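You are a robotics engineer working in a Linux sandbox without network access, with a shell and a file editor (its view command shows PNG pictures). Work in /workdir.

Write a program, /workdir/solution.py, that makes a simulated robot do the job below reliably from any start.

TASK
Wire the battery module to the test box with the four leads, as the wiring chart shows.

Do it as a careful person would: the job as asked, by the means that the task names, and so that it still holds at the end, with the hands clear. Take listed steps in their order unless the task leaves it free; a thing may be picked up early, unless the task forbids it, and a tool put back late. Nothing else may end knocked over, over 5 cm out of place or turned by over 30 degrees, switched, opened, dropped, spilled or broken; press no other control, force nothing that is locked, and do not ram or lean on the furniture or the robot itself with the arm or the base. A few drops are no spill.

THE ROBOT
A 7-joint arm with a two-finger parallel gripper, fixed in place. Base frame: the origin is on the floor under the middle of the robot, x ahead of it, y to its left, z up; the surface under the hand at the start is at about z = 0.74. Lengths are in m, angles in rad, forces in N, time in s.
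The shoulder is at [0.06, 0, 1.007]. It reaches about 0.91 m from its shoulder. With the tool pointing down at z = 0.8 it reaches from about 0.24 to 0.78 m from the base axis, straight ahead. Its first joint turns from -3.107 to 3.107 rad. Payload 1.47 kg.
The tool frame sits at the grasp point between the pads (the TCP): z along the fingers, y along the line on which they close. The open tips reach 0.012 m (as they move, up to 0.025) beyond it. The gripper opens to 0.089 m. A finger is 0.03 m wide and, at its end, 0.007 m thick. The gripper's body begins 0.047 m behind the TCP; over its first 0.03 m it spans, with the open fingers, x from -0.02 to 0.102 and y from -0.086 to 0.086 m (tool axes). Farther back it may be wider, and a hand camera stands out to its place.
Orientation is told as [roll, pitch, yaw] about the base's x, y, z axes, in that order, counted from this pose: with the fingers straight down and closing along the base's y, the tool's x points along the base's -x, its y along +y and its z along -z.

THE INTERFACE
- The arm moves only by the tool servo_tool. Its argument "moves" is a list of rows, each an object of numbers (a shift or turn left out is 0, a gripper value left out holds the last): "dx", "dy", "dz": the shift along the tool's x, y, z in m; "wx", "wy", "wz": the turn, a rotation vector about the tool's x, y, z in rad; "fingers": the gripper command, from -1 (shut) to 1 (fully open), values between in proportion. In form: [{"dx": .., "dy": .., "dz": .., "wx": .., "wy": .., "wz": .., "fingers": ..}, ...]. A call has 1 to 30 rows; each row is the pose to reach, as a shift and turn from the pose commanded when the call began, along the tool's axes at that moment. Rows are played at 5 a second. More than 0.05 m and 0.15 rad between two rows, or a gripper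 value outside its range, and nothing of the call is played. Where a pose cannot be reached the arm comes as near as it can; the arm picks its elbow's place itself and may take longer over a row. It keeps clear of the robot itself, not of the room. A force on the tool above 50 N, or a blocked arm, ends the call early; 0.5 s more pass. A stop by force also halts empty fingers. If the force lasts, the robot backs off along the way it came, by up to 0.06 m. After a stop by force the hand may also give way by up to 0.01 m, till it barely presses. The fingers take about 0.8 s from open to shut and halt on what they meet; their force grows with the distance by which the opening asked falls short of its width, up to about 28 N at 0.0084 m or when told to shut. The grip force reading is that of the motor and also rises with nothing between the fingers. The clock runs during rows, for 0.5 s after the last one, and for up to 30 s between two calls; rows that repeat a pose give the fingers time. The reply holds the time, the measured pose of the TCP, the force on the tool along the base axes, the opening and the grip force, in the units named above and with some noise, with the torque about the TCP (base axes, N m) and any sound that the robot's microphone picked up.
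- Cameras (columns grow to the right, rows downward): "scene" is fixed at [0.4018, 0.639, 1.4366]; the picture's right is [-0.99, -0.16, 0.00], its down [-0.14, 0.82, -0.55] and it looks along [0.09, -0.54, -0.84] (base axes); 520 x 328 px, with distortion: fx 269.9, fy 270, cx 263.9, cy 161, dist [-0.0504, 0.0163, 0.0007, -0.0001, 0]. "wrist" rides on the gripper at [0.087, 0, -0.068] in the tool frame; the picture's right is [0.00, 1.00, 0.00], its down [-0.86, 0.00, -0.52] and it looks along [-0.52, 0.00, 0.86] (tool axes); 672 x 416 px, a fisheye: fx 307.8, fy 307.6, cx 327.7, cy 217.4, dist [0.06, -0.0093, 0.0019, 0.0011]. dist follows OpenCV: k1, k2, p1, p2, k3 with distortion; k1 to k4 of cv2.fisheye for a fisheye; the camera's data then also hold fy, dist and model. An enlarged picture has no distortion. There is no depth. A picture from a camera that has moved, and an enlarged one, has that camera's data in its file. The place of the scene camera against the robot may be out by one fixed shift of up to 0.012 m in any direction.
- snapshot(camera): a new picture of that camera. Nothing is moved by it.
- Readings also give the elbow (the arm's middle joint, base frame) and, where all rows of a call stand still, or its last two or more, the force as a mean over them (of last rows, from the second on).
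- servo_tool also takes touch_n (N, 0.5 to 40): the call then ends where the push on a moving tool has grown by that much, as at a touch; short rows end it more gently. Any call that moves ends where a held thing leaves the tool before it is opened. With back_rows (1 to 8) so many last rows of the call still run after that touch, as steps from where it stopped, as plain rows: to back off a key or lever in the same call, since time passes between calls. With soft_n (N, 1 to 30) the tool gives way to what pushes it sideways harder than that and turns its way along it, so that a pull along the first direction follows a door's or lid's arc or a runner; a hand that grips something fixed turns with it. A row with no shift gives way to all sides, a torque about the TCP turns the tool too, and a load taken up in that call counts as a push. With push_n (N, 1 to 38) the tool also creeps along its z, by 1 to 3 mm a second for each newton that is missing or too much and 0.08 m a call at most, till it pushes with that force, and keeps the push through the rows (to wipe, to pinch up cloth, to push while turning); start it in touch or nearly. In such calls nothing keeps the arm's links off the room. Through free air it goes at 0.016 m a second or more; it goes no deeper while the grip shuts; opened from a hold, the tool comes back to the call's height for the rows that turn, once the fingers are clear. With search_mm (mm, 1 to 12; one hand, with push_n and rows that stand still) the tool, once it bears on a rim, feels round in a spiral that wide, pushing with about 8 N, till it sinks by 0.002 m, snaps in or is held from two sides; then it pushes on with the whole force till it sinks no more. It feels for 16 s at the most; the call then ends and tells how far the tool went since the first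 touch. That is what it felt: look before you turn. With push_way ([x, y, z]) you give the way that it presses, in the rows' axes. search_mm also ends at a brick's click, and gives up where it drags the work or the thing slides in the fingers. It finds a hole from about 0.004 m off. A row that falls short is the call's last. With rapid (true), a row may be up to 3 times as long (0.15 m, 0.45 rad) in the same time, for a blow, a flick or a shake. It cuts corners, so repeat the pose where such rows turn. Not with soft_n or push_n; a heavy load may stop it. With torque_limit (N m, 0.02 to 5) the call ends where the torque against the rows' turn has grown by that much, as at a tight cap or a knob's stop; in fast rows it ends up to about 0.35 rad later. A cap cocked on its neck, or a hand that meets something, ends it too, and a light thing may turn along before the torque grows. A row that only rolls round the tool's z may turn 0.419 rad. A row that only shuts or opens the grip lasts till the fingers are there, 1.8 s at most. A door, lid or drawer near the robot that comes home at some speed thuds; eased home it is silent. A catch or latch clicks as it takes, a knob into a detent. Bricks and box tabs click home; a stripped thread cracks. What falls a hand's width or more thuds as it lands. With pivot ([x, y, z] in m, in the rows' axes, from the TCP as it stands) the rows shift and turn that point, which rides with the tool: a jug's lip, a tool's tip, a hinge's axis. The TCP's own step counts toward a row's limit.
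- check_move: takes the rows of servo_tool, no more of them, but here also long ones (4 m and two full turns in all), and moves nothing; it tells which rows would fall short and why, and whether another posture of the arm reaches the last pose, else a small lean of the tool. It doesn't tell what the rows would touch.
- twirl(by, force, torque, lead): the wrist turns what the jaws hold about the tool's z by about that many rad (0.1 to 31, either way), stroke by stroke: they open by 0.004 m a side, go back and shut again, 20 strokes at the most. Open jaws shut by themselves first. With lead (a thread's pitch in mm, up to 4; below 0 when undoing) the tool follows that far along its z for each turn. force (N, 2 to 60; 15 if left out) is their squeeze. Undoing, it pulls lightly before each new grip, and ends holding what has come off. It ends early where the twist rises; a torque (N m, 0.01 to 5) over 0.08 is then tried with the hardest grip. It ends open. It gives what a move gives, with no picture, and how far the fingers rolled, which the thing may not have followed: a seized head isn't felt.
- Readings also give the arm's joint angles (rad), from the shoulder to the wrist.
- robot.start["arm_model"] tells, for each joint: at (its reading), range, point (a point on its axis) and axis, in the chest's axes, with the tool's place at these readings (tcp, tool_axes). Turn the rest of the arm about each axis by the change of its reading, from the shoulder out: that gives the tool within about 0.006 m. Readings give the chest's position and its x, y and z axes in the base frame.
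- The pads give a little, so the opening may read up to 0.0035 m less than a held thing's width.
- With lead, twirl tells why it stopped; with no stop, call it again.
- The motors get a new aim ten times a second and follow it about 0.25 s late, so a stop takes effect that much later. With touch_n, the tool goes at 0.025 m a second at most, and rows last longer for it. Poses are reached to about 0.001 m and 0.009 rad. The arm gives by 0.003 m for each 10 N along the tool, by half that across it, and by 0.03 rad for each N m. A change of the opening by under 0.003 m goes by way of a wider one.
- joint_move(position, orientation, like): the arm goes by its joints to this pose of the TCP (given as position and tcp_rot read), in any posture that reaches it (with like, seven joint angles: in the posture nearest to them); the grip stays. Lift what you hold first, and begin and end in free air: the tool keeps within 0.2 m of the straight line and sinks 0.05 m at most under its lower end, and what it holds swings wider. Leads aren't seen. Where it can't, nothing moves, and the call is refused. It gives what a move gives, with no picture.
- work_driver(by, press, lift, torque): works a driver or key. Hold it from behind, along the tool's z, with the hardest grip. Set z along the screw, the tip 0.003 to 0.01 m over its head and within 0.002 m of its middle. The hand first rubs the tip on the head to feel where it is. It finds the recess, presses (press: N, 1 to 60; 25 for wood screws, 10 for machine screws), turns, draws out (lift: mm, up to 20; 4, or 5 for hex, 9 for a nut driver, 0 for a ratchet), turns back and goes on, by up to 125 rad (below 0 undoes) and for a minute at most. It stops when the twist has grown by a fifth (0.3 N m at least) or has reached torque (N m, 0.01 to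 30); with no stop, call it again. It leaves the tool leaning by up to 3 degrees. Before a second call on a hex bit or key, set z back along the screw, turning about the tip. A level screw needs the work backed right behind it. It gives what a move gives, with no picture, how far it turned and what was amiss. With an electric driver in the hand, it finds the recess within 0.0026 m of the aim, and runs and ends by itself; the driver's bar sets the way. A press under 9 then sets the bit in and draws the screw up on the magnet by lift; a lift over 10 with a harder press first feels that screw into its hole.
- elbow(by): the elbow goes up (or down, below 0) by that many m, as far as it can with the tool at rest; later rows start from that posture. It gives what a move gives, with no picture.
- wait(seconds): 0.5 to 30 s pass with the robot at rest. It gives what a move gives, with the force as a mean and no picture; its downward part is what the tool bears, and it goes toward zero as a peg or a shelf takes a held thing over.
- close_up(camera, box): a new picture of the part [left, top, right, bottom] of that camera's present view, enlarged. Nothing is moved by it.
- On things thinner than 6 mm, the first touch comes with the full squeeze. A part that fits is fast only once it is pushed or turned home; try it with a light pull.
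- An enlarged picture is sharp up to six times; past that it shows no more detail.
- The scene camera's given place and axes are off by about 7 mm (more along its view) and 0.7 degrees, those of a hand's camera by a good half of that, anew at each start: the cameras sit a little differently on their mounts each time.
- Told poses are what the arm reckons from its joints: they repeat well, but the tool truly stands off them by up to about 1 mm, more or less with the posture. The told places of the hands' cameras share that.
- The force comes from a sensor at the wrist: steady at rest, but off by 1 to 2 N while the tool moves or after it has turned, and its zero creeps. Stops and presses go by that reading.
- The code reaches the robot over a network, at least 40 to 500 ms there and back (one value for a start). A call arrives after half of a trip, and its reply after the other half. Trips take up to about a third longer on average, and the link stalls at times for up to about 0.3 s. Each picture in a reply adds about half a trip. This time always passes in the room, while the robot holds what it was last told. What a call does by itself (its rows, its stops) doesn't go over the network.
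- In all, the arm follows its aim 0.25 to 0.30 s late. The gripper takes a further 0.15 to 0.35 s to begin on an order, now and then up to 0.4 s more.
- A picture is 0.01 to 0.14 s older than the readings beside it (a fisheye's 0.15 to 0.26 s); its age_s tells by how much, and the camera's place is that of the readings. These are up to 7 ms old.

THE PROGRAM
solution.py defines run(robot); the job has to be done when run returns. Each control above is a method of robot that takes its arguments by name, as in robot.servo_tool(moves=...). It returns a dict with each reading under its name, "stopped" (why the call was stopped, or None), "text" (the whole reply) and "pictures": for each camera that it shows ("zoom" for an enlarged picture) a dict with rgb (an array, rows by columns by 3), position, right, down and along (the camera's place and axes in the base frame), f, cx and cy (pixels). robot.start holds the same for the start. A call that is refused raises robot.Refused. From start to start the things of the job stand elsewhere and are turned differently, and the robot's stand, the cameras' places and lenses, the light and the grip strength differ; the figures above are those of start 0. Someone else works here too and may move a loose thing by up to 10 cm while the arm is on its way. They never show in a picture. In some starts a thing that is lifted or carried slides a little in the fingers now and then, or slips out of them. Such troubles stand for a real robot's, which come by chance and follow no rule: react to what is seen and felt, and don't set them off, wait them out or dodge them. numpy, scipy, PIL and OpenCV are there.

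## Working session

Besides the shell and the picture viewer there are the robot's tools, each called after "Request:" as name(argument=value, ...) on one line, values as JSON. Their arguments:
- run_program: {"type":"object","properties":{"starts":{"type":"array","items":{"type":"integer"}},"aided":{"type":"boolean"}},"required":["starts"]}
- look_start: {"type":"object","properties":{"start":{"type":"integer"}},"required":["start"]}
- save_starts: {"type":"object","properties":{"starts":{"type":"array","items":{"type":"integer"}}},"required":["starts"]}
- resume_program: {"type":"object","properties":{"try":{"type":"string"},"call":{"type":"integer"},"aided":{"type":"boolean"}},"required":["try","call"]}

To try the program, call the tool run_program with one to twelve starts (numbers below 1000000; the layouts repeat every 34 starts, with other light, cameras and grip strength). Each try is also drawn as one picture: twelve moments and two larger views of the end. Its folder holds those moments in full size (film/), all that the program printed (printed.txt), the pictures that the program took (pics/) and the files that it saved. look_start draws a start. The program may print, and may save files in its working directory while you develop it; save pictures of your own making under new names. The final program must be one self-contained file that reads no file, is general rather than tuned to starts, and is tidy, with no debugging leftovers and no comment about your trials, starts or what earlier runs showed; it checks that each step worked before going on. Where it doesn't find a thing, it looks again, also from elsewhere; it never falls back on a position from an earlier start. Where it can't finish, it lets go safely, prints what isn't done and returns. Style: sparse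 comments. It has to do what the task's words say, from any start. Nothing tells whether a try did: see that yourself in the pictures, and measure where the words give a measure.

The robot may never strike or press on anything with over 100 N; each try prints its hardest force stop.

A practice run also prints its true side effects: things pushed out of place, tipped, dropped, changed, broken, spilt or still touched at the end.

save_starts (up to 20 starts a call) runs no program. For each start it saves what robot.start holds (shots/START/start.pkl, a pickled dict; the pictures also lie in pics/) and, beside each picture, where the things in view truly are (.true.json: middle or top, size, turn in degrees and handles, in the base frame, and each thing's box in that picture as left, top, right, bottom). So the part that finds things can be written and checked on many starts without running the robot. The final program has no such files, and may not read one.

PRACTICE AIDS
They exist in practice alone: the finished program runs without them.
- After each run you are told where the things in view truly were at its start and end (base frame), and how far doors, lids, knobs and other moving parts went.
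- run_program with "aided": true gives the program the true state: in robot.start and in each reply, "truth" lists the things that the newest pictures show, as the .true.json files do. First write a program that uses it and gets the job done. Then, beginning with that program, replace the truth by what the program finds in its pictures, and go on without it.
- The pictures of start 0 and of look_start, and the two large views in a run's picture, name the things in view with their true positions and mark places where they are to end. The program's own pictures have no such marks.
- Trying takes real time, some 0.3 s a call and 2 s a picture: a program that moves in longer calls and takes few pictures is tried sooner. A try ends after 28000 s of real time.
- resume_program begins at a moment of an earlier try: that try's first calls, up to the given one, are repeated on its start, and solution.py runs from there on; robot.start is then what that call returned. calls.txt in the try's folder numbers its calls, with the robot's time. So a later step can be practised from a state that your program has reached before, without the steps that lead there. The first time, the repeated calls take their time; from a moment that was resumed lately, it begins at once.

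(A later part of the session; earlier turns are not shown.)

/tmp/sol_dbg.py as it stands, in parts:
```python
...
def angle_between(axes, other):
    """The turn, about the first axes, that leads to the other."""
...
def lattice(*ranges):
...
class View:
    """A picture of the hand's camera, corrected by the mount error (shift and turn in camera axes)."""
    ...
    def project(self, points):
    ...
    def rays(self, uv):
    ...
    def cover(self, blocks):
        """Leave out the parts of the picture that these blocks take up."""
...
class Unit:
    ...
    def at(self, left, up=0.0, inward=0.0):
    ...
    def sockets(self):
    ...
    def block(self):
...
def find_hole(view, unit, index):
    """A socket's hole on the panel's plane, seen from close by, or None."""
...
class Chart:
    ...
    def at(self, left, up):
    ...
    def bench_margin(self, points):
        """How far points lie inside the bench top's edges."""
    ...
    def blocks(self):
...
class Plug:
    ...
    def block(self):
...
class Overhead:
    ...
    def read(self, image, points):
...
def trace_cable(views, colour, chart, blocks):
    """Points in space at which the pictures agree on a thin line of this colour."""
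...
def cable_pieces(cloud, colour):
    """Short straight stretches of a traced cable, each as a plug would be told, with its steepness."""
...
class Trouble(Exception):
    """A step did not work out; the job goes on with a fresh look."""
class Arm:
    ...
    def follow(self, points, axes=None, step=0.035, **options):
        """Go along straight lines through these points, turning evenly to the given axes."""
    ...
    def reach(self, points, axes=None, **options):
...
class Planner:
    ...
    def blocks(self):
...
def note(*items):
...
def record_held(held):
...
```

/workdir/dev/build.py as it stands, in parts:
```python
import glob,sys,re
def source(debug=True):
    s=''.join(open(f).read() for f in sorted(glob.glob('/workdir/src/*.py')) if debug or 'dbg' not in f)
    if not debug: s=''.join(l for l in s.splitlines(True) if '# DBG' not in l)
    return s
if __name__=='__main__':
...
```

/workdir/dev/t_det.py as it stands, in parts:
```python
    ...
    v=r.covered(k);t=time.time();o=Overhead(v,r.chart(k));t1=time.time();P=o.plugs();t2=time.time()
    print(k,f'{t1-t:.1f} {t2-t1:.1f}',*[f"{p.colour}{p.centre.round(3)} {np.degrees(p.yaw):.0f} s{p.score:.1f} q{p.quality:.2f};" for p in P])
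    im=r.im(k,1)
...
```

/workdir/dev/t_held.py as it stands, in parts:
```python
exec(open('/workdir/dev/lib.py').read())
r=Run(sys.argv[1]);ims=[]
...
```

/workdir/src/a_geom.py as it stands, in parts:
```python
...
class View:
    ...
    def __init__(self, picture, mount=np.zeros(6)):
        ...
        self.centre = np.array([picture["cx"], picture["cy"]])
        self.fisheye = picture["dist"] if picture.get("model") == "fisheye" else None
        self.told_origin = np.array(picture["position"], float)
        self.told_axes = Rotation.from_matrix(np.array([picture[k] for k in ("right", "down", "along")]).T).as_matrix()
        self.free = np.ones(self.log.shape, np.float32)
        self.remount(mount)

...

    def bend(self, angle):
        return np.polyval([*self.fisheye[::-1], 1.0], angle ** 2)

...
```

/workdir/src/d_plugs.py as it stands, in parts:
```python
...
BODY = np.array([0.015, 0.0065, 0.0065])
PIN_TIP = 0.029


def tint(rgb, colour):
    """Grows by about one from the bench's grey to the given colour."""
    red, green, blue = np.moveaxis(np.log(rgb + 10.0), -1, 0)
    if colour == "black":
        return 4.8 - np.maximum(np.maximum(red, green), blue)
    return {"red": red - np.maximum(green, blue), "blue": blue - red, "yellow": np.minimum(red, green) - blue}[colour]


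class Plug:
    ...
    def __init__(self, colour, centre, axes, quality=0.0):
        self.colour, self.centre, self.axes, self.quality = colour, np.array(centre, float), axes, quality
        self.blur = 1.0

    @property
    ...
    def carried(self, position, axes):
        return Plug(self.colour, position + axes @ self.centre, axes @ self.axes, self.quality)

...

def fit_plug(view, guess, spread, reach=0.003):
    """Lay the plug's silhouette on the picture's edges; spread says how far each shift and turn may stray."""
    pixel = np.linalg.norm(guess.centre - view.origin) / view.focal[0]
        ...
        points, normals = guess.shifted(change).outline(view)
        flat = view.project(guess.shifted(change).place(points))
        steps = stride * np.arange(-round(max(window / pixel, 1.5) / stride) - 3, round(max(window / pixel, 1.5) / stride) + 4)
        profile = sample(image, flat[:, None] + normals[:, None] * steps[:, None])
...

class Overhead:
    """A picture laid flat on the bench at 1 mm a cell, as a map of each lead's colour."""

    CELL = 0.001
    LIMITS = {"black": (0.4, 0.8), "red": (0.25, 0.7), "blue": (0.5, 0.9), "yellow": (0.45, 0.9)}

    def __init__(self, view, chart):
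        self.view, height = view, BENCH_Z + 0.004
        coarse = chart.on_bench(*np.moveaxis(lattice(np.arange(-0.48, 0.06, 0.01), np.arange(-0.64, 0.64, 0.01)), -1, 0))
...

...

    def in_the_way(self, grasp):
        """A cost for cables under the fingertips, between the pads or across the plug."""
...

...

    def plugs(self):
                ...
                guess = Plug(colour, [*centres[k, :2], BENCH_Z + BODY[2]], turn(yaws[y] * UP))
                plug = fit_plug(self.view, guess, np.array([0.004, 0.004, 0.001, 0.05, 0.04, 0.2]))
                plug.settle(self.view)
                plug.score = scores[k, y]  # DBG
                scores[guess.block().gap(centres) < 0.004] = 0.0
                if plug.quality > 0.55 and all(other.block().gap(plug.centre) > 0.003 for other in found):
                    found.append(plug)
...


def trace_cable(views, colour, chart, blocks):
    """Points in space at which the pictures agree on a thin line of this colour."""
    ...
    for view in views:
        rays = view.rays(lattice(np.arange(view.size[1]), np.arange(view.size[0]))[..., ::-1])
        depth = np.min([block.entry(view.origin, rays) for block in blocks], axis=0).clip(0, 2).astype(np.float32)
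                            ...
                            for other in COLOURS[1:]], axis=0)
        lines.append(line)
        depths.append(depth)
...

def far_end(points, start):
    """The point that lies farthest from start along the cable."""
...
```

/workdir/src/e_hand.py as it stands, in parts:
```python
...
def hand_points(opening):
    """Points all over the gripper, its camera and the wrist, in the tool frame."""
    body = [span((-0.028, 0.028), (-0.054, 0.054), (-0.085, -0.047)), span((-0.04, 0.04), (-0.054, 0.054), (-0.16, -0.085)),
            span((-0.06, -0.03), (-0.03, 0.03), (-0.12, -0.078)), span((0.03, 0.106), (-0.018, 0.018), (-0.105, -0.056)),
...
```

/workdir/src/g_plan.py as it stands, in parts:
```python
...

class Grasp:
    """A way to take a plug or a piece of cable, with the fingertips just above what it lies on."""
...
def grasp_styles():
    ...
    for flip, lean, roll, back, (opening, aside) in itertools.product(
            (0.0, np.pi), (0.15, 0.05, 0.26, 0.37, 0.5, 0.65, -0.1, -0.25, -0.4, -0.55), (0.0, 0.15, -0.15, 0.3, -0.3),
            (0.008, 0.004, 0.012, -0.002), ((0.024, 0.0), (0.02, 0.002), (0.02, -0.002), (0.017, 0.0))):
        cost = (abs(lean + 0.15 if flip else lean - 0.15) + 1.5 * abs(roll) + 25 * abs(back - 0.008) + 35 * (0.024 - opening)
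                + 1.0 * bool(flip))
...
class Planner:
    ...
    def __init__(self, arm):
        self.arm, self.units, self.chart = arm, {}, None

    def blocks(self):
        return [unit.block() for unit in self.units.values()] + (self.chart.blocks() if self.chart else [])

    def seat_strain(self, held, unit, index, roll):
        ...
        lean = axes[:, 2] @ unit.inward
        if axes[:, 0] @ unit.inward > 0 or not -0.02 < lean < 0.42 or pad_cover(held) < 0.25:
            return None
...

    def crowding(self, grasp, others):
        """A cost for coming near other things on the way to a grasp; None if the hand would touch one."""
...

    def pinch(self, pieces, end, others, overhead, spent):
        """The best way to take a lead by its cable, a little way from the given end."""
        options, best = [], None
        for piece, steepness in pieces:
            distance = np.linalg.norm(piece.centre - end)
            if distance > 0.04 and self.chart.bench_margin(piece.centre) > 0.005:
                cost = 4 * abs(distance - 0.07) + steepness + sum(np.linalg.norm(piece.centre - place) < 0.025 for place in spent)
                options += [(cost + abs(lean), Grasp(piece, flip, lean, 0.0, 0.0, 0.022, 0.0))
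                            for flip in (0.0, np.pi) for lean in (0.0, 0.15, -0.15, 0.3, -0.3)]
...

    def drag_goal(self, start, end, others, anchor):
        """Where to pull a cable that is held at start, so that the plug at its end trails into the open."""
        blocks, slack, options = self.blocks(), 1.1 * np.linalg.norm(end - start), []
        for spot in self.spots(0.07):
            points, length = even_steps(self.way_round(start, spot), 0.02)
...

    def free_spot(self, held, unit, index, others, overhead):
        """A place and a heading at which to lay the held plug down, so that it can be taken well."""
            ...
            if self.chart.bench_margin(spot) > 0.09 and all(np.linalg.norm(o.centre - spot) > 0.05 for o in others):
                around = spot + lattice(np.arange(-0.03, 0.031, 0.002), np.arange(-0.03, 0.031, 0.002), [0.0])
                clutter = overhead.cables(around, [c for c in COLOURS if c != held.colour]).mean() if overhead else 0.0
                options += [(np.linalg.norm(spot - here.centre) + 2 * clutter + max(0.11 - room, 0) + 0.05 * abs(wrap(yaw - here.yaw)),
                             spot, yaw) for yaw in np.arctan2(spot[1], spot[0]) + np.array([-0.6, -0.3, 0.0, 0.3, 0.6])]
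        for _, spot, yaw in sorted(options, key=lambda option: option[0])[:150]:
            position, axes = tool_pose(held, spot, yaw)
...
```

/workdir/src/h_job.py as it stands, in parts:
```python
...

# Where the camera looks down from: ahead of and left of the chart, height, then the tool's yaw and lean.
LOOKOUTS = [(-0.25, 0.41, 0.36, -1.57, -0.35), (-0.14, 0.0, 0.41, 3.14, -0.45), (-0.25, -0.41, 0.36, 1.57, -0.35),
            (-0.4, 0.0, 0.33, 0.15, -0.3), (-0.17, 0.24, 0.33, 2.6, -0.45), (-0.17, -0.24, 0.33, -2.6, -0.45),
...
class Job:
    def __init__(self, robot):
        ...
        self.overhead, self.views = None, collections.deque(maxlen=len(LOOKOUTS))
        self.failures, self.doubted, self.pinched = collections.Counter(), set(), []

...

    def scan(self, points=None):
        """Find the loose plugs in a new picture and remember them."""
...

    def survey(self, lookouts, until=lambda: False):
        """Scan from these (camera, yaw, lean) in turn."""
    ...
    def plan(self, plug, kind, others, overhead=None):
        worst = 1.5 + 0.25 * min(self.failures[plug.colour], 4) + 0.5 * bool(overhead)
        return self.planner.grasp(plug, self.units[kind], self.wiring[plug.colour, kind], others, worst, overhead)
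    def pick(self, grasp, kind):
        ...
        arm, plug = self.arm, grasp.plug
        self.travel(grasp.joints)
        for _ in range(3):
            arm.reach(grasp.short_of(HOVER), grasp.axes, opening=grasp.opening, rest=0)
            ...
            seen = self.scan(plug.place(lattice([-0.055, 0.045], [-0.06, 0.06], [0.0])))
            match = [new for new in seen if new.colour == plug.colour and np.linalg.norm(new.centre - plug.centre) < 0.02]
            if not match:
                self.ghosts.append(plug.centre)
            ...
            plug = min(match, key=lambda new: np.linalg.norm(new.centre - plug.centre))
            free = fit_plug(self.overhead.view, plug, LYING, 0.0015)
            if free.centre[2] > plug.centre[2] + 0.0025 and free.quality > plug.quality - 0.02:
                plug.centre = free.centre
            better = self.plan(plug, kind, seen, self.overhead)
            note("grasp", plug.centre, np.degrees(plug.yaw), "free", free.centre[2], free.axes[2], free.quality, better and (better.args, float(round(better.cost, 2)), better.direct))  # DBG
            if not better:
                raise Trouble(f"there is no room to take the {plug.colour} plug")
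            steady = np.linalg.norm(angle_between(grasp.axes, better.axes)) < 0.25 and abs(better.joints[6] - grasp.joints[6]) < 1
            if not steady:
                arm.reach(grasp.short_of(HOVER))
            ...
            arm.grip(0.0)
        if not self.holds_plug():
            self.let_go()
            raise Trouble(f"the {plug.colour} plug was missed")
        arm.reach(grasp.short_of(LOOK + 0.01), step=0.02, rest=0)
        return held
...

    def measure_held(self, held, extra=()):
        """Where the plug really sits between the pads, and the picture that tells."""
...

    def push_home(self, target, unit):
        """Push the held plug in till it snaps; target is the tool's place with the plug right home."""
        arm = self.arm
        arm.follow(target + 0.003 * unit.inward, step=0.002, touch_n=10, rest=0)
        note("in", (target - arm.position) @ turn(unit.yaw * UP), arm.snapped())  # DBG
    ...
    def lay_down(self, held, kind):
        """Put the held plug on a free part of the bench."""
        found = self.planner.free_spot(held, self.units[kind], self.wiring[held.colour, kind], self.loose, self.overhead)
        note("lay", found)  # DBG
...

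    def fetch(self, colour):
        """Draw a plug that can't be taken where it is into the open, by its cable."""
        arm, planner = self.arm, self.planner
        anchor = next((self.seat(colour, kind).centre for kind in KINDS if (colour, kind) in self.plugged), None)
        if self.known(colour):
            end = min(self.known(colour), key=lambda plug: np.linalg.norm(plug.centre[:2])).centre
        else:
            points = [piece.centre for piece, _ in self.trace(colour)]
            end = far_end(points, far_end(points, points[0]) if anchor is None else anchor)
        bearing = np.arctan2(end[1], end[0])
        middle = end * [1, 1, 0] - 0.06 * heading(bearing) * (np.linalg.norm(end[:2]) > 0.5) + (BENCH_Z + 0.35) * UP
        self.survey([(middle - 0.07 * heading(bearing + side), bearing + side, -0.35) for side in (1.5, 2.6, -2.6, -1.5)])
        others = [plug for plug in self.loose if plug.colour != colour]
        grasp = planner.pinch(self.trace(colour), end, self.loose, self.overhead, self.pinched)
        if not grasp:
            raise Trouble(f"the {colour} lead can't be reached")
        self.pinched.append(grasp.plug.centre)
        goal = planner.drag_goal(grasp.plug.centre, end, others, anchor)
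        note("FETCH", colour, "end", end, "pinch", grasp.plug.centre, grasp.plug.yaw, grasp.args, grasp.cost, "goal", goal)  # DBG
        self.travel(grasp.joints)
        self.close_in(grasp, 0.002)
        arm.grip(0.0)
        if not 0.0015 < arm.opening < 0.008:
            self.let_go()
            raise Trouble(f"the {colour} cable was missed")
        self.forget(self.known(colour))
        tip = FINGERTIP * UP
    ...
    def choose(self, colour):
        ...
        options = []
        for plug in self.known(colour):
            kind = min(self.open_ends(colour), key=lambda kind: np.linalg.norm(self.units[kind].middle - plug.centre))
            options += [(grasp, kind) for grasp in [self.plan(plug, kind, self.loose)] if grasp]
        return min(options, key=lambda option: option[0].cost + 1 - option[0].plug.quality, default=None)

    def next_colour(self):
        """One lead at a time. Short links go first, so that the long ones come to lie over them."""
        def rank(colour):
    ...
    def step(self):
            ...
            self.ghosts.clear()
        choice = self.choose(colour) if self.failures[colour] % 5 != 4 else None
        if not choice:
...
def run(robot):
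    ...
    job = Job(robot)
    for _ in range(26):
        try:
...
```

```bash
cd /workdir; cat > dev/t_trace.py <<'E'
exec(open('/workdir/dev/lib.py').read())
r=Run(sys.argv[1]);ims=[]
for a in sys.argv[2:]:
    colour,k0,k1=a.split(':');ks=range(int(k0),int(k1)+1);k=ks[-1]
    V=[r.view(j) for j in ks]
    for v,j in zip(V,ks): v.cover(r.hand(j))
    B=[u.block() for u in r.units(k).values()]+r.chart(k).blocks()
    t=time.time();cloud=trace_cable(V,colour,r.chart(k),B);P=cable_pieces(cloud,colour);print(a,len(cloud),len(P),f'{time.time()-t:.1f}s')
    for j in (ks[0],ks[-2]):
        im=r.im(j,0.8);v=V[ks.index(j)]
        for p in cloud: cv2.circle(im,tuple(np.round(v.project(p)).astype(int).tolist()),1,(0,255,0) if p[2]<0.75 else (255,0,255),-1)
        ims.append(im)
    im=np.full((416,672,3),255,np.uint8);c=np.median(cloud,0) if len(cloud) else np.zeros(3)
    px=lambda p:(int(230-(p[1]-c[1])*1000),int(208-(p[0]-c[0])*1000))
    for b in B[:2]: cv2.polylines(im,[np.array([px(b.centre+b.axes@(b.half*[i,j,0])) for i,j in((1,1),(1,-1),(-1,-1),(-1,1))])],True,(150,150,150))
    for p in cloud: cv2.circle(im,px(p),1,(0,160,0) if p[2]<0.75 else (255,0,255),-1);cv2.circle(im,(int(470+(p[2]-0.74)*1000),px(p)[1]),1,(0,0,0),-1)
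    for p in P: p=p[0] if isinstance(p,tuple) else p;cv2.circle(im,px(p.centre),3,(255,0,0),1)
    ims.append(im)
mont(ims,OUT,3,330)
E
python3 dev/t_trace.py 012 black:24:27 black:29:32 blue:65:68 blue:86:89
```

```text
black:24:27 283 61 2.8s
black:29:32 169 26 2.4s
blue:65:68 431 11 2.2s
blue:86:89 620 51 2.4s
```

View /workdir/dev/img/o.png

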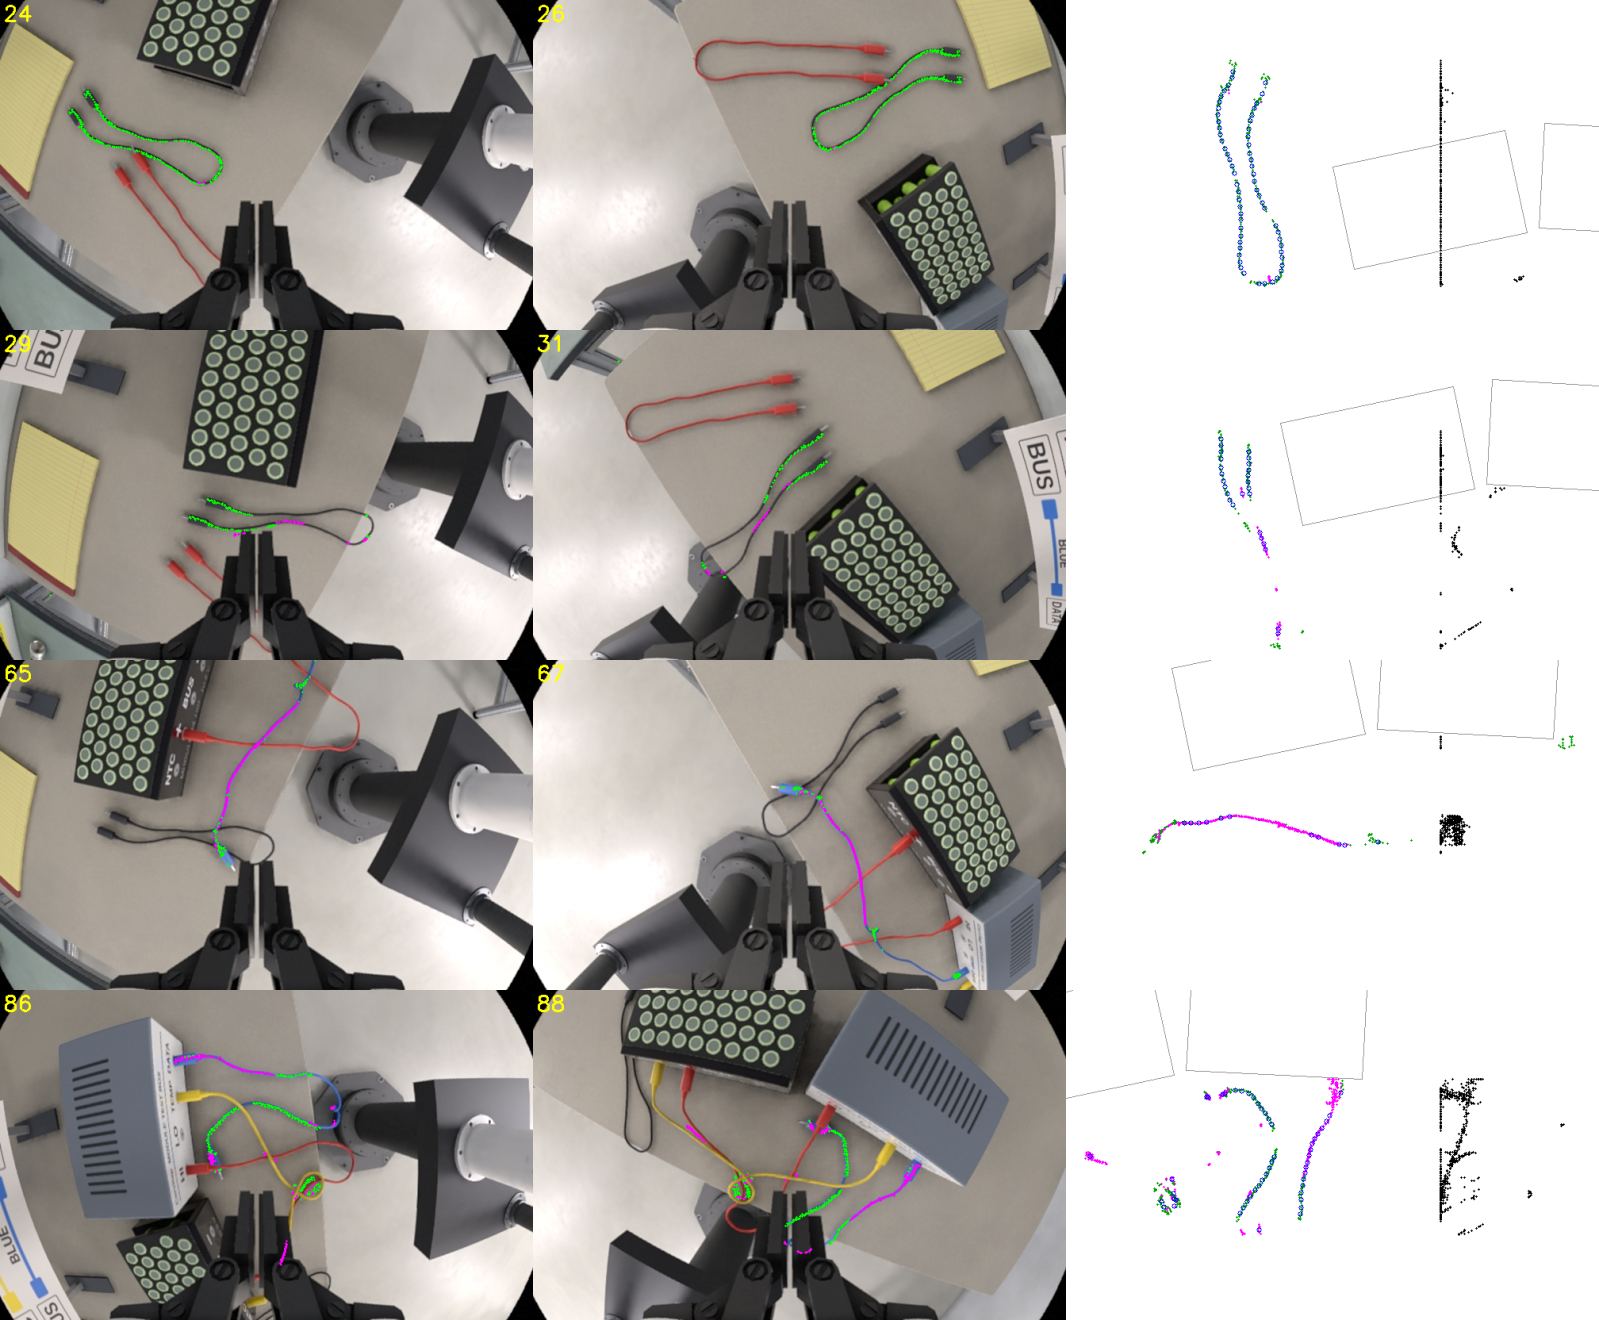

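```bash
cd /workdir; python3 - <<'E'
exec(open('/workdir/dev/lib.py').read())
# image circle per start
out=[]
for s in range(0,34,3):
    st=pickle.load(open(f'shots/{s}/start.pkl','rb'));v=View(st['pictures']['wrist'])
    uv=lattice(np.arange(416),np.arange(672))[...,::-1];a=np.arccos(v.rays(uv)@v.axes[:,2]);g=v.rgb.mean(2)
    m=(uv[...,1]<200)
    prof=[(t,np.percentile(g[m&(a>t)&(a<t+0.01)],90)) for t in np.arange(0.9,1.17,0.01) if (m&(a>t)&(a<t+0.01)).any()]
    out.append((s,round(v.focal[0]),[round(t,2) for t,x in prof if x<25][:1]))
print(out)
E
python3 - <<'E'
p='/workdir/src/d_plugs.py';s=open(p).read()
s=s.replace('''def fit_plug(view, guess, spread, reach=0.003):
    """Lay the plug's silhouette on the picture's edges; spread says how far each shift and turn may stray."""''','''def fit_plug(view, guess, spread, reach=0.003, width=1.0):
    """Lay the plug's silhouette on the picture's edges; spread says how far each shift and turn may stray."""''')
s=s.replace('''        flat = view.project(guess.shifted(change).place(points))
''','''        points = points * [1.0, width, 1.0]
        flat = view.project(guess.shifted(change).place(points))
''')
open(p,'w').write(s)
E
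cat > dev/t_held2.py <<'E'
exec(open('/workdir/dev/lib.py').read())
r=Run('012')
for width,sp in ((0.96,0.003),(0.94,0.003),(0.96,0.0008)):
  print(width,sp)
  for k in (37,42,45,48,52,78,81,84,112):
    v=r.view(k);g=r.held(k)
    F=[fit_plug(v,g.shifted([0,0,0,0,t,0]),np.array([sp,0.002,sp,0.02,0.15,0.02]),0.003,width) for t in (0,-0.25,0.25)]
    b=max(F,key=lambda f:f.quality)
    print(k,g.colour,(b.centre-g.centre)@g.axes*1000,angle_between(g.axes,b.axes),[round(float(f.quality),2) for f in F],'tip',(b.place([PIN_TIP,0,0])-g.place([PIN_TIP,0,0]))@g.axes*1000)
E
python3 dev/t_held2.py
```

```text
[(0, 308, [np.float64(1.13)]), (3, 308, [np.float64(1.13)]), (6, 308, [np.float64(1.13)]), (9, 308, [np.float64(1.13)]), (12, 308, [np.float64(1.13)]), (15, 308, [np.float64(1.12)]), (18, 308, [np.float64(1.13)]), (21, 308, [np.float64(1.13)]), (24, 308, [np.float64(1.13)]), (27, 308, [np.float64(1.13)]), (30, 308, [np.float64(1.12)]), (33, 308, [np.float64(1.13)])]
0.96 0.003
37 red [ 2.5554  0.2918 -1.0709] [ 0.0149 -0.0388 -0.0015] [0.8, 0.88, 0.8] tip [2.5336 0.2412 0.053 ]
42 red [-2.0444 -0.2648  3.0408] [0.0112 0.0702 0.0025] [0.85, 0.77, 0.84] tip [-2.116  -0.1811  1.0062]
45 red [-1.9813  0.1859  0.7849] [-0.0243  0.0455 -0.003 ] [0.81, 0.82, 0.82] tip [-2.0114  0.0825 -0.5331]
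48 blue [ 1.6133 -0.3122 -1.0536] [ 0.0066 -0.0038  0.0011] [0.98, 0.98, 0.98] tip [ 1.6131 -0.2808 -0.9422]
52 blue [-0.7449  0.0901  0.2154] [ 0.002  -0.128   0.0008] [0.78, 0.8, 0.75] tip [-0.9822  0.1094  3.9183]
78 yellow [ 2.2222  0.2483 -1.097 ] [-0.0001 -0.0149  0.0023] [0.94, 0.94, 0.94] tip [ 2.2189  0.3148 -0.6635]
81 yellow [-5.0938  0.2159  5.2909] [-0.0134  0.2614  0.006 ] [0.81, 0.81, 0.84] tip [-6.0793  0.3381 -2.204 ]
84 yellow [ 1.5266 -0.1209 -0.9645] [ 0.0147 -0.0207 -0.0006] [0.94, 0.94, 0.94] tip [ 1.5204 -0.1435 -0.3655]
112 black [ 0.6396  0.1531 -0.2996] [0.0058 0.0047 0.0046] [0.87, 0.87, 0.83] tip [ 0.6389  0.2862 -0.4367]
0.94 0.003
37 red [ 1.1669  0.2713 -0.0799] [ 0.0178 -0.0222 -0.0021] [0.77, 0.89, 0.78] tip [1.1597 0.2041 0.563 ]
42 red [-3.9301 -0.2415  4.4422] [0.0104 0.0918 0.0019] [0.79, 0.76, 0.83] tip [-4.0523 -0.1741  1.7837]
45 red [-2.5728  0.094   1.198 ] [-0.0165  0.0497 -0.0075] [0.86, 0.84, 0.82] tip [-2.6093 -0.1356 -0.2396]
48 blue [-0.0946 -0.3062  0.2709] [0.0054 0.021  0.0006] [1.0, 1.0, 1.0] tip [-0.101  -0.2876 -0.339 ]
52 blue [-0.6158 -0.0465  0.0518] [ 0.0138 -0.1383 -0.0023] [0.92, 0.92, 0.71] tip [-0.8929 -0.1394  4.0503]
78 yellow [0.3515 0.2738 0.3068] [-0.0006  0.0116  0.0024] [0.95, 0.95, 0.95] tip [ 0.3495  0.3436 -0.0284]
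81 yellow [-6.8085  0.2443  6.5422] [-0.0139  0.2752  0.0061] [0.79, 0.79, 0.8] tip [-7.9005  0.3641 -1.3399]
84 yellow [-0.3993 -0.1023  0.4729] [ 0.0135  0.008  -0.0023] [0.94, 0.94, 0.95] tip [-0.4003 -0.1679  0.2401]
112 black [-1.2683  0.1783  1.1651] [0.0054 0.0333 0.0043] [0.87, 0.87, 0.75] tip [-1.2847  0.3056  0.1988]
0.96 0.0008
37 red [ 1.2552  0.3533 -0.084 ] [ 0.0169 -0.0168 -0.0011] [0.88, 0.9, 0.87] tip [1.2511 0.318  0.4041]
42 red [ 0.4572 -0.3762  1.095 ] [0.0357 0.0244 0.0059] [0.77, 0.77, 0.77] tip [ 0.448  -0.1931  0.3892]
45 red [-0.3892  0.0546 -0.4819] [-0.0111  0.0167 -0.006 ] [0.86, 0.86, 0.83] tip [-0.3938 -0.1233 -0.9656]
48 blue [ 0.7844 -0.2758 -0.3932] [0.0051 0.0109 0.0019] [0.95, 0.95, 0.95] tip [ 0.7826 -0.2186 -0.7098]
52 blue [ 0.092  -0.02   -0.4627] [ 0.0118 -0.148  -0.002 ] [0.92, 0.92, 0.74] tip [-0.2248 -0.1023  3.8118]
78 yellow [ 1.1702  0.2725 -0.2829] [-0.      0.0047  0.0019] [0.93, 0.93, 0.94] tip [ 1.1698  0.3282 -0.4205]
81 yellow [-1.2681  0.2521  2.4449] [-0.0124  0.2191  0.0023] [0.71, 0.71, 0.71] tip [-1.9613  0.2784 -3.8576]
84 yellow [ 0.8091 -0.0949 -0.4226] [ 0.0152 -0.0093 -0.0004] [0.94, 0.94, 0.94] tip [ 0.8079 -0.1095 -0.1537]
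112 black [ 0.3499  0.1539 -0.0632] [0.0053 0.0123 0.0048] [0.87, 0.87, 0.88] tip [ 0.3474  0.2943 -0.4188]
```

```bash
cd /workdir; python3 - <<'E'
def edit(p,*pairs):
    s=open(p).read()
    for a,b in pairs:
        assert a in s,(p,a[:60])
        s=s.replace(a,b)
    open(p,'w').write(s)
def between(p,a,b,new):
    s=open(p).read();i=s.index(a);j=s.index(b,i) if b else len(s)
    open(p,'w').write(s[:i]+new+s[j:])
open('/workdir/dev/ed.py','w').write('''
def edit(p,*pairs):
    p='/workdir/src/'+p;s=open(p).read()
    for a,b in pairs:
        assert a in s,(p,a[:60])
        s=s.replace(a,b)
    open(p,'w').write(s)
def between(p,a,b,new):
    p='/workdir/src/'+p;s=open(p).read();i=s.index(a);j=s.index(b,i) if b else len(s)
    open(p,'w').write(s[:i]+new+s[j:])
''')
exec(open('/workdir/dev/ed.py').read())
edit('a_geom.py',('''        self.free = np.ones(self.log.shape, np.float32)
''','''        radius = np.linalg.norm((self.pixels() - self.centre) / self.focal, axis=-1)
        self.free = (radius < (1.15 if self.fisheye else np.inf)).astype(np.float32)
'''),('''    def bend(self''','''    def pixels(self):
        return lattice(np.arange(self.size[1]), np.arange(self.size[0]))[..., ::-1]

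    def bend(self'''),('''self.fisheye = picture["dist"] if''','''self.fisheye = list(picture["dist"]) if'''))
edit('d_plugs.py',('"blue": (0.5, 0.9)','"blue": (0.3, 0.7)'),
('view, BENCH_Z + 0.004','view, BENCH_Z + 0.0055'),
('''                plug = fit_plug(self.view, guess, np.array([0.004, 0.004, 0.001, 0.05, 0.04, 0.2]))
''','''                plug = best_fit(self.view, guess, [[slid, 0, 0, 0, 0, 0] for slid in (0.0, -0.004, 0.004)], LYING)
'''),
('''                plug.score = scores[k, y]  # DBG
                scores[guess.block().gap(centres) < 0.004] = 0.0
                if plug.quality > 0.55 and''','''                plug.trust = scores[k, y] + 2 * plug.quality
                scores[guess.block().gap(centres) < 0.004] = 0.0
                if plug.quality > 0.5 and plug.trust > 3.3 and'''),
('self.blur = 1.0\n','self.blur, self.trust = 1.0, 0.0\n'),
('PIN_TIP = 0.029\n','''PIN_TIP = 0.029

# How far a plug's shifts and turns may stray from a guess.
LYING = np.array([0.004, 0.004, 0.001, 0.05, 0.06, 0.2])
IN_HAND = np.array([0.0006, 0.002, 0.0006, 0.02, 0.15, 0.02])
PLUGGED = np.array([0.006, 0.001, 0.0005, 0.3, 0.03, 0.03])
'''),
('''class Overhead:''','''def best_fit(view, guess, changes, spread, width=1.0):
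    """Fit from several starting points, till one fits well."""
    best = None
    for change in changes:
        fit = fit_plug(view, guess.shifted(change), spread, width=width)
        if best is None or fit.quality > best.quality + 0.03:
            best = fit
        if best.quality > 0.9:
            break
    return best


class Overhead:'''),
('''    def in_the_way(self''','''    def lacks(self, plug):
        """Whether the place of this plug is in plain view and shows nothing of its colour."""
        points = plug.place(lattice([-0.006, 0.0, 0.006], [-0.003, 0.0, 0.003], [0.0]))
        return self.read(self.known.astype(np.float32), points).min() > 0.99 and self.cables(points, [plug.colour]).mean() < 0.25

    def in_the_way(self'''),
('rays = view.rays(lattice(np.arange(view.size[1]), np.arange(view.size[0]))[..., ::-1])','rays = view.rays(view.pixels())'),
)
between('d_plugs.py','''        if colour == "black":
            depth[depth''','''        lines.append(line)''','''        line = thin_lines(view, colour)
        if colour == "black":
            line -= np.max([thin_lines(view, other) for other in COLOURS[1:]], axis=0)
            dark = cv2.morphologyEx(view.log, cv2.MORPH_CLOSE, np.ones((11, 11))) < np.median(view.log) - 0.5
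            depth[(depth < 2) | dark] = 0.0
''')
edit('d_plugs.py',('''def trace_cable(''','''def thin_lines(view, colour):
    shade = cv2.GaussianBlur(tint(view.rgb, colour), (0, 0), 0.8)
    floor = -np.inf if colour == "black" else np.median(shade)
    return cv2.morphologyEx(np.maximum(shade, floor), cv2.MORPH_TOPHAT, np.ones((11, 11)))


def trace_cable('''))
between('d_plugs.py','def far_end(',None,'''def along_cable(points, start):
    """How far each point lies from start along the cable; gaps count for more."""
    points = np.vstack([start, points])
    gaps = np.linalg.norm(points[:, None] - points, axis=-1) + 1e-6
    return shortest_path(gaps + 4 * np.maximum(gaps - 0.022, 0), indices=0)[1:]


def far_end(points, start):
    linked = (np.linalg.norm(points[:, None] - points, axis=-1) < 0.03).sum(1) > 2
    return points[np.argmax(along_cable(points, start) * linked)]
''')
edit('e_hand.py',('body = [span((-0.028, 0.028), (-0.054, 0.054), (-0.085, -0.047)), span((-0.04, 0.04), (-0.054, 0.054), (-0.16, -0.085)),',
 'body = [span((-0.021, 0.028), (-0.054, 0.054), (-0.078, -0.047)), span((-0.04, 0.04), (-0.054, 0.054), (-0.16, -0.078)),'))
edit('g_plan.py',('self.arm, self.units, self.chart = arm, {}, None','self.arm, self.units, self.chart, self.seats = arm, {}, None, []'),
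('return [unit.block() for unit in self.units.values()] + (self.chart.blocks() if self.chart else [])',
 '''seated = [Block(self.units[kind].at(SOCKET_OFFSETS[index], 0.0, -0.019), turn(self.units[kind].yaw * UP), BODY + [0.004, 0, 0])
                  for kind, index in self.seats]
        return [unit.block() for unit in self.units.values()] + (self.chart.blocks() if self.chart else []) + seated'''),
('not -0.02 < lean < 0.42 or pad_cover(held) < 0.25','not -0.2 < lean < 0.5 or pad_cover(held) < 0.15'),
('(0.15, 0.05, 0.26, 0.37, 0.5, 0.65, -0.1, -0.25, -0.4, -0.55)','(0.18, 0.08, 0.28, 0.38, 0.5, 0.65, -0.06, -0.22, -0.38, -0.55)'),
('abs(lean + 0.15 if flip else lean - 0.15)','abs(lean + 0.15 if flip else lean - 0.18)'),
('''class Grasp:''','''def tipped(held, angle):
    """The held plug once it has turned between the pads."""
    side = held.place(SIDE_FACE)
    pivot = np.clip(side, [-0.015, 0.0, 0.0], [0.015, 0.0, FINGERTIP]).mean(0)
    rotation = turn([0.0, angle, 0.0])
    return held.carried(pivot - rotation @ pivot, rotation)


class Grasp:'''),
('''    def crowding(self''','''    def seating(self, held, unit, index):
        """How the held plug must come to sit for the hand to fit beside the socket; the socket can tip it a little."""
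        options = (tipped(held, side * angle) for angle in np.arange(0.0, 0.21, 0.04) for side in (1, -1))
        return next((plug for plug in options if self.seat_strain(plug, unit, index, self.arm.joints[6]) is not None), None)

    def crowding(self'''),
('''    def pinch(self, pieces, end, others, overhead, spent):
        """The best way to take a lead by its cable, a little way from the given end."""
        options, best = [], None
        for piece, steepness in pieces:
            distance = np.linalg.norm(piece.centre - end)
            if distance > 0.04 and self.chart.bench_margin(piece.centre) > 0.005:
                cost = 4 * abs(distance - 0.07) + steepness + sum(np.linalg.norm(piece.centre - place) < 0.025 for place in spent)
''','''    def pinch(self, pieces, lengths, others, overhead, spent):
        """The best way to take a lead by its cable; lengths tells how far each piece is from the plug."""
        options, best = [], None
        for (piece, steepness), length in zip(pieces, lengths):
            if length > 0.025 and self.chart.bench_margin(piece.centre) > 0.005:
                cost = 4 * length + steepness + 0.5 * sum(np.linalg.norm(piece.centre - place) < 0.025 for place in spent)
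                cost += 0.15 * (piece.centre[2] > BENCH_Z + 0.01)
'''),
('def drag_goal(self, start, end, others, anchor):','def drag_goal(self, start, end, slack, others, anchor):'),
('blocks, slack, options = self.blocks(), 1.1 * np.linalg.norm(end - start), []','blocks, options = self.blocks(), []'),
('for spot in self.spots(0.07):','for spot in self.spots(0.055):'),
('def free_spot(self, held, unit, index, others, overhead):','def free_spot(self, held, unit, index, others, anchor):'),
('''                around = spot + lattice(np.arange(-0.03, 0.031, 0.002), np.arange(-0.03, 0.031, 0.002), [0.0])
                clutter = overhead.cables(around, [c for c in COLOURS if c != held.colour]).mean() if overhead else 0.0
                options += [(np.linalg.norm(spot - here.centre) + 2 * clutter + max(0.11 - room, 0) + 0.05 * abs(wrap(yaw - here.yaw)),
                             spot, yaw) for yaw in np.arctan2(spot[1], spot[0]) + np.array([-0.6, -0.3, 0.0, 0.3, 0.6])]
''','''                cost = np.linalg.norm(spot - here.centre) + 2 * max(0.12 - room, 0)
                cost += 0.0 if anchor is None else 5 * max(np.linalg.norm(spot - anchor) - 0.75 * CABLE, 0)
                options += [(cost + 0.03 * abs(wrap(yaw - here.yaw)), spot, yaw)
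                            for yaw in np.arctan2(spot[1], spot[0]) + np.array([-0.6, -0.3, 0.0, 0.3, 0.6])]
'''))
between('h_job.py','LYING = ','\n# Where the camera','')
between('h_job.py','    def scan(self','    def survey(','''    def anchor(self, colour):
        return next((self.seat(colour, kind).centre for kind in KINDS if (colour, kind) in self.plugged), None)

    def mark(self, colour, kind, home):
        (self.plugged.add if home else self.plugged.discard)((colour, kind))
        self.planner.seats = [(kind, self.wiring[colour, kind]) for colour, kind in self.plugged]

    def scan(self, points=None):
        """Find the loose plugs in a new picture and remember them."""
        view = self.view(points)
        view.cover(self.hand_blocks())
        self.views.append(copy.deepcopy(view))
        view.cover([block.grown(0.002) for block in self.planner.blocks()])
        self.overhead = Overhead(view, self.planner.chart)
        self.forget([plug for plug in self.loose if self.overhead.lacks(plug) or not self.open_ends(plug.colour)])
        found = [plug for plug in self.overhead.plugs() if self.open_ends(plug.colour)
                 and (plug.trust > 4.3 or all(np.linalg.norm(plug.centre - ghost) > 0.01 for ghost in self.ghosts))]
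        for plug in found:
            same = [old for old in self.known(plug.colour) if np.linalg.norm(old.centre - plug.centre) < 0.012]
            if all(plug.blur < 1.5 * old.blur for old in same):
                self.forget(same)
                self.loose.append(plug)
        note("scan", *[f"{p.colour}{p.centre[:2].round(3)} {np.degrees(p.yaw):.0f} t{p.trust:.1f} q{p.quality:.2f};" for p in found])  # DBG
        return found

''')
edit('h_job.py',('''            match = [new for new in seen if new.colour == plug.colour and np.linalg.norm(new.centre - plug.centre) < 0.02]
''','''            match = [new for new in seen if new.colour == plug.colour and np.linalg.norm(new.centre - plug.centre) < 0.06]
'''),
('''            free = fit_plug(self.overhead.view, plug, LYING, 0.0015)
            if free.centre[2] > plug.centre[2] + 0.0025 and free.quality > plug.quality - 0.02:
                plug.centre = free.centre
''','''            free = fit_plug(self.overhead.view, plug, 3 * LYING, 0.0015)
            if free.centre[2] > plug.centre[2] + 0.003 and free.quality > max(plug.quality - 0.02, 0.85):
                plug.centre = free.centre
'''),
('''            if not better:
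                raise Trouble(f"there''','''            if not better:
                self.misses += 2 * [plug.centre]
                raise Trouble(f"there'''),
('''            steady = np.linalg.norm(angle_between(grasp.axes, better.axes)) < 0.25 and abs(better.joints[6] - grasp.joints[6]) < 1
''','''            steady = (np.linalg.norm(angle_between(grasp.axes, better.axes)) < 0.45 and abs(better.joints[6] - grasp.joints[6]) < 1
                      and np.linalg.norm(better.position - grasp.position) < 0.025)
'''),
('''        if not self.holds_plug():
            self.let_go()
''','''        if not self.holds_plug():
            self.misses.append(plug.centre)
            self.let_go()
'''),
('''self.planner.free_spot(held, self.units[kind], self.wiring[held.colour, kind], self.loose, self.overhead)''','''self.planner.free_spot(held, self.units[kind], self.wiring[held.colour, kind], self.loose, self.anchor(held.colour))'''),
('self.failures, self.doubted, self.pinched = collections.Counter(), set(), []','self.failures, self.doubted, self.misses = collections.Counter(), set(), []'),
('worst = 1.5 + 0.25 * min(self.failures[plug.colour], 4) + 0.5 * bool(overhead)','worst = 1.4 + 0.2 * min(self.failures[plug.colour], 4) + 0.8 * bool(overhead)'),
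)
between('h_job.py','    def measure_held(','    def push_home(','''    def measure_held(self, held, view):
        """Where the plug really sits between the pads."""
        arm = self.arm
        guess = held.carried(arm.position, arm.axes)
        changes = [[slid, 0, sunk, 0, angle, 0] for slid, sunk in ((0.0, 0.0), (0.0, -0.004), (0.005, 0.0), (-0.005, 0.0))
                   for angle in (0.0, -0.25, 0.25)]
        best = best_fit(view, guess, changes, IN_HAND, (arm.opening - 0.0007) / 0.0128)
        change = np.r_[(best.centre - guess.centre) @ guess.axes, angle_between(guess.axes, best.axes)]  # DBG
        note("held", held.colour, held.centre, arm.opening, "change", change, best.quality)  # DBG
        record_held(held)  # DBG
        return best.carried(-arm.position @ arm.axes, arm.axes.T) if best.quality > 0.4 else held

    def insert(self, held, kind):
        """Bring the held plug before its socket, line it up by sight and push it home."""
        arm, unit, index = self.arm, self.units[kind], self.wiring[held.colour, kind]
        socket = unit.sockets()[index]
        self.doubted.add(kind)
        self.carry(held, socket - 0.065 * unit.inward, unit.yaw)
        seated = held
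        for _ in range(3):
            self.descend(*seat_pose(seated, unit, index, 0.03))
            around = held.carried(arm.position, arm.axes).place(lattice([-0.035, 0.035], [-0.015, 0.015], [0.0]))
            view = self.view(np.vstack([around.reshape(-1, 3), socket - 0.016 * UP, socket + 0.016 * UP]))
            hole = find_hole(view, unit, index)
            if hole is None or not self.holds_plug():
                raise Trouble(f"the socket for the {held.colour} lead is not in sight")
            held = self.measure_held(held, view)
            seated = self.planner.seating(held, unit, index)
            if seated is None:
                self.doubted.discard(kind)
                arm.reach(arm.position - 0.03 * unit.inward + 0.04 * UP)
                return self.lay_down(held, kind)
            home, axes = seat_pose(seated, unit, index)
            mouth = hole - axes @ held.place([PIN_TIP, 0.0, 0.0])
            note("hole", (hole - socket) @ turn(unit.yaw * UP), "tip", angle_between(held.axes, seated.axes)[1])  # DBG
            arm.reach(mouth - 0.007 * unit.inward, axes, step=0.008, rest=1)
            arm.reach(mouth - 0.005 * unit.inward, axes, rest=1)
            if self.push_home(mouth + 0.003 * unit.inward, home + hole - socket, unit):
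                self.mark(held.colour, kind, True)
                self.doubted.discard(kind)
                return self.let_go()
            arm.reach(mouth - 0.01 * unit.inward, step=0.004, rest=0)
        raise Trouble(f"the {held.colour} plug would not go in")

''')
edit('h_job.py',('''    def push_home(self, target, unit):
        """Push the held plug in till it snaps; target is the tool's place with the plug right home."""
        arm = self.arm
        arm.follow(target + 0.003 * unit.inward, step=0.002, touch_n=10, rest=0)''','''    def push_home(self, entry, target, unit):
        """Push the held plug in till it snaps; the tool's places with the pin just entered and right home are given."""
        arm = self.arm
        arm.follow([entry, target, target + 0.003 * unit.inward], step=0.002, touch_n=10, rest=0)'''))
between('h_job.py','    def fetch(self','        self.travel(grasp.joints)\n        self.close_in(grasp, 0.002)','''    def fetch(self, colour):
        """Draw a plug that can't be taken where it is into the open, by its cable."""
        arm, planner, anchor = self.arm, self.planner, self.anchor(colour)
        if self.known(colour):
            end = max(self.known(colour), key=lambda plug: plug.trust).centre
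        else:
            points = np.array([piece.centre for piece, _ in self.trace(colour)])
            end = far_end(points, far_end(points, points[0]) if anchor is None else anchor)
        bearing, side = np.arctan2(end[1], end[0]), np.sign(arm.joints[6])
        middle = end * [1, 1, 0] - 0.07 * heading(bearing) * (np.linalg.norm(end[:2]) > 0.6) + (BENCH_Z + 0.33) * UP
        self.survey([(middle - 0.08 * heading(yaw), yaw, -0.35) for yaw in bearing + side * np.array([0.3, 1.6, 3.0, 4.6])])
        if self.choose(colour):
            return
        pieces = self.trace(colour)
        plug = min(self.known(colour), key=lambda plug: np.linalg.norm(plug.centre - end), default=None)
        end, tail = (plug.centre, plug.place([-0.02, 0.0, 0.0])) if plug else (end, end)
        lengths = along_cable([piece.centre for piece, _ in pieces], tail)
        grasp = planner.pinch(pieces, lengths, self.loose, self.overhead, self.misses)
        if not grasp:
            raise Trouble(f"the {colour} lead can't be reached")
        self.misses.append(grasp.plug.centre)
        length = lengths[[piece for piece, _ in pieces].index(grasp.plug)] + 0.02
        slack = min(length, 1.5 * np.linalg.norm(grasp.plug.centre - end))
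        goal = planner.drag_goal(grasp.plug.centre, end, slack, [other for other in self.loose if other.colour != colour], anchor)
        note("FETCH", colour, "end", end, "pinch", grasp.plug.centre, grasp.plug.yaw, grasp.args, grasp.cost, "slack", length, slack, "goal", goal)  # DBG
''')
between('h_job.py','        for plug in self.known(colour):\n            kind','    def next_colour','''        for plug in self.known(colour):
            if sum(np.linalg.norm(plug.centre - miss) < 0.012 for miss in self.misses) < 2:
                kind = min(self.open_ends(colour), key=lambda kind: np.linalg.norm(self.units[kind].middle - plug.centre))
                options += [(grasp, kind) for grasp in [self.plan(plug, kind, self.loose)] if grasp]
        return min(options, key=lambda option: option[0].cost + 2 * max(4.2 - option[0].plug.trust, 0), default=None)

''')
edit('h_job.py',('choice = self.choose(colour) if self.failures[colour] % 5 != 4 else None','choice = self.choose(colour)'),
('for _ in range(26):','for _ in range(16):'))
edit('d_plugs.py',('''        return Plug(self.colour, position + axes @ self.centre, axes @ self.axes, self.quality)''','''        return Plug(self.colour, position + axes @ self.centre, axes @ self.axes)'''))
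E
sed -i 's/s{p.score:.1f}/t{p.trust:.1f}/' dev/t_det.py; python3 dev/t_det.py 012 12 14 34 55 74 95 13 24 30 31 | cut -c1-300;  python3 dev/t_trace.py 012 black:24:27 black:29:32 blue:65:68 blue:86:89; python3 dev/build.py
```

```text
12 0.0 1.0 black[0.753 0.377 0.746] -22 t4.3 q0.87; black[0.737 0.336 0.746] -22 t4.5 q0.99;
14 0.0 0.7 black[0.753 0.377 0.746] -21 t4.5 q1.00; black[0.737 0.336 0.746] -22 t4.4 q0.99;
34 0.0 0.2 black[0.614 0.327 0.746] 5 t4.1 q1.00; black[0.598 0.292 0.746] 4 t4.0 q0.95; red[0.604 0.381 0.746] -26 t4.8 q1.00;
55 0.0 0.3 blue[0.414 0.275 0.746] 144 t4.3 q0.83;
74 0.1 0.4 blue[ 0.518 -0.062  0.746] 111 t4.5 q1.00;
95 0.2 0.7 blue[ 0.529 -0.189  0.746] 89 t4.3 q0.88;
13 0.1 1.2 black[0.752 0.377 0.746] -20 t4.7 q0.99; black[0.736 0.336 0.746] -22 t4.5 q1.00; red[0.833 0.581 0.746] 177 t3.3 q0.73;
24 1.1 0.9 black[0.739 0.336 0.746] -18 t4.7 q1.00; black[0.754 0.377 0.746] -16 t4.6 q1.00; red[0.606 0.379 0.746] -27 t4.8 q0.99; red[0.625 0.419 0.746] -24 t4.7 q0.98; red[0.888 0.58  0.746] -4 t3.5 q0.74; red[0.836 0.581 0.746] 177 t3.7 q0.90;
30 0.8 0.8 black[0.616 0.326 0.746] 6 t4.0 q0.85; black[0.6   0.291 0.746] 5 t4.0 q0.90; red[0.606 0.381 0.746] -25 t4.8 q1.00; red[0.626 0.42  0.746] -25 t4.8 q1.00; red[0.869 0.583 0.746] 0 t3.7 q0.89; red[0.837 0.585 0.746] 175 t3.5 q0.80;
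31 0.2 0.7 black[0.615 0.328 0.746] 5 t4.0 q0.95; black[0.598 0.293 0.746] 5 t3.4 q0.72; red[0.605 0.383 0.746] -26 t4.6 q0.92; red[0.625 0.422 0.746] -26 t4.6 q0.92;
black:24:27 277 57 3.0s
black:29:32 144 23 3.3s
blue:65:68 416 11 3.2s
blue:86:89 418 42 2.5s
```

```bash
cd /workdir; python3 - <<'E'
exec(open('/workdir/dev/ed.py').read())
edit('d_plugs.py',('"black": (0.4, 0.8)','"black": (0.35, 0.7)'))
edit('h_job.py',('''        found = [plug for plug in self.overhead.plugs() if self.open_ends(plug.colour)
                 and (plug.trust > 4.3 or all(np.linalg.norm(plug.centre - ghost) > 0.01 for ghost in self.ghosts))]
        for plug in found:
            same = [old for old in self.known(plug.colour) if np.linalg.norm(old.centre - plug.centre) < 0.012]
            if all(plug.blur < 1.5 * old.blur for old in same):
''','''        found = [plug for plug in self.overhead.plugs() if self.open_ends(plug.colour)]
        for plug in found:
            same = [old for old in self.known(plug.colour) if np.linalg.norm(old.centre - plug.centre) < 0.012]
            ghost = any(np.linalg.norm(plug.centre - ghost) < 0.01 for ghost in self.ghosts)
            if plug.trust > (4.4 if ghost else 3.8) and all(plug.blur < 1.5 * old.blur for old in same):
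'''))
E
cat > dev/log.sh <<'E'
#!/bin/bash
# usage: log.sh RUNGLOB [pattern-to-drop]
for d in /workdir/runs/$1*; do echo "== $d"; awk '/^  \./{t=$2;next} /^PIC/{p=$2;next} {print "#"p,int(t)"s",$0}' $d/log.txt | grep -v " order \| chart \| unit \| wiring ${2:+\|$2}" | sed 's/np.float64//g; s/0\.7465\]/]/g; s/0\.\([0-9]\)/.\1/g' | cut -c1-${W:-200}; done
E
chmod +x dev/log.sh; python3 dev/build.py; python3 -c "import solution"
```

```text
(no output)
```

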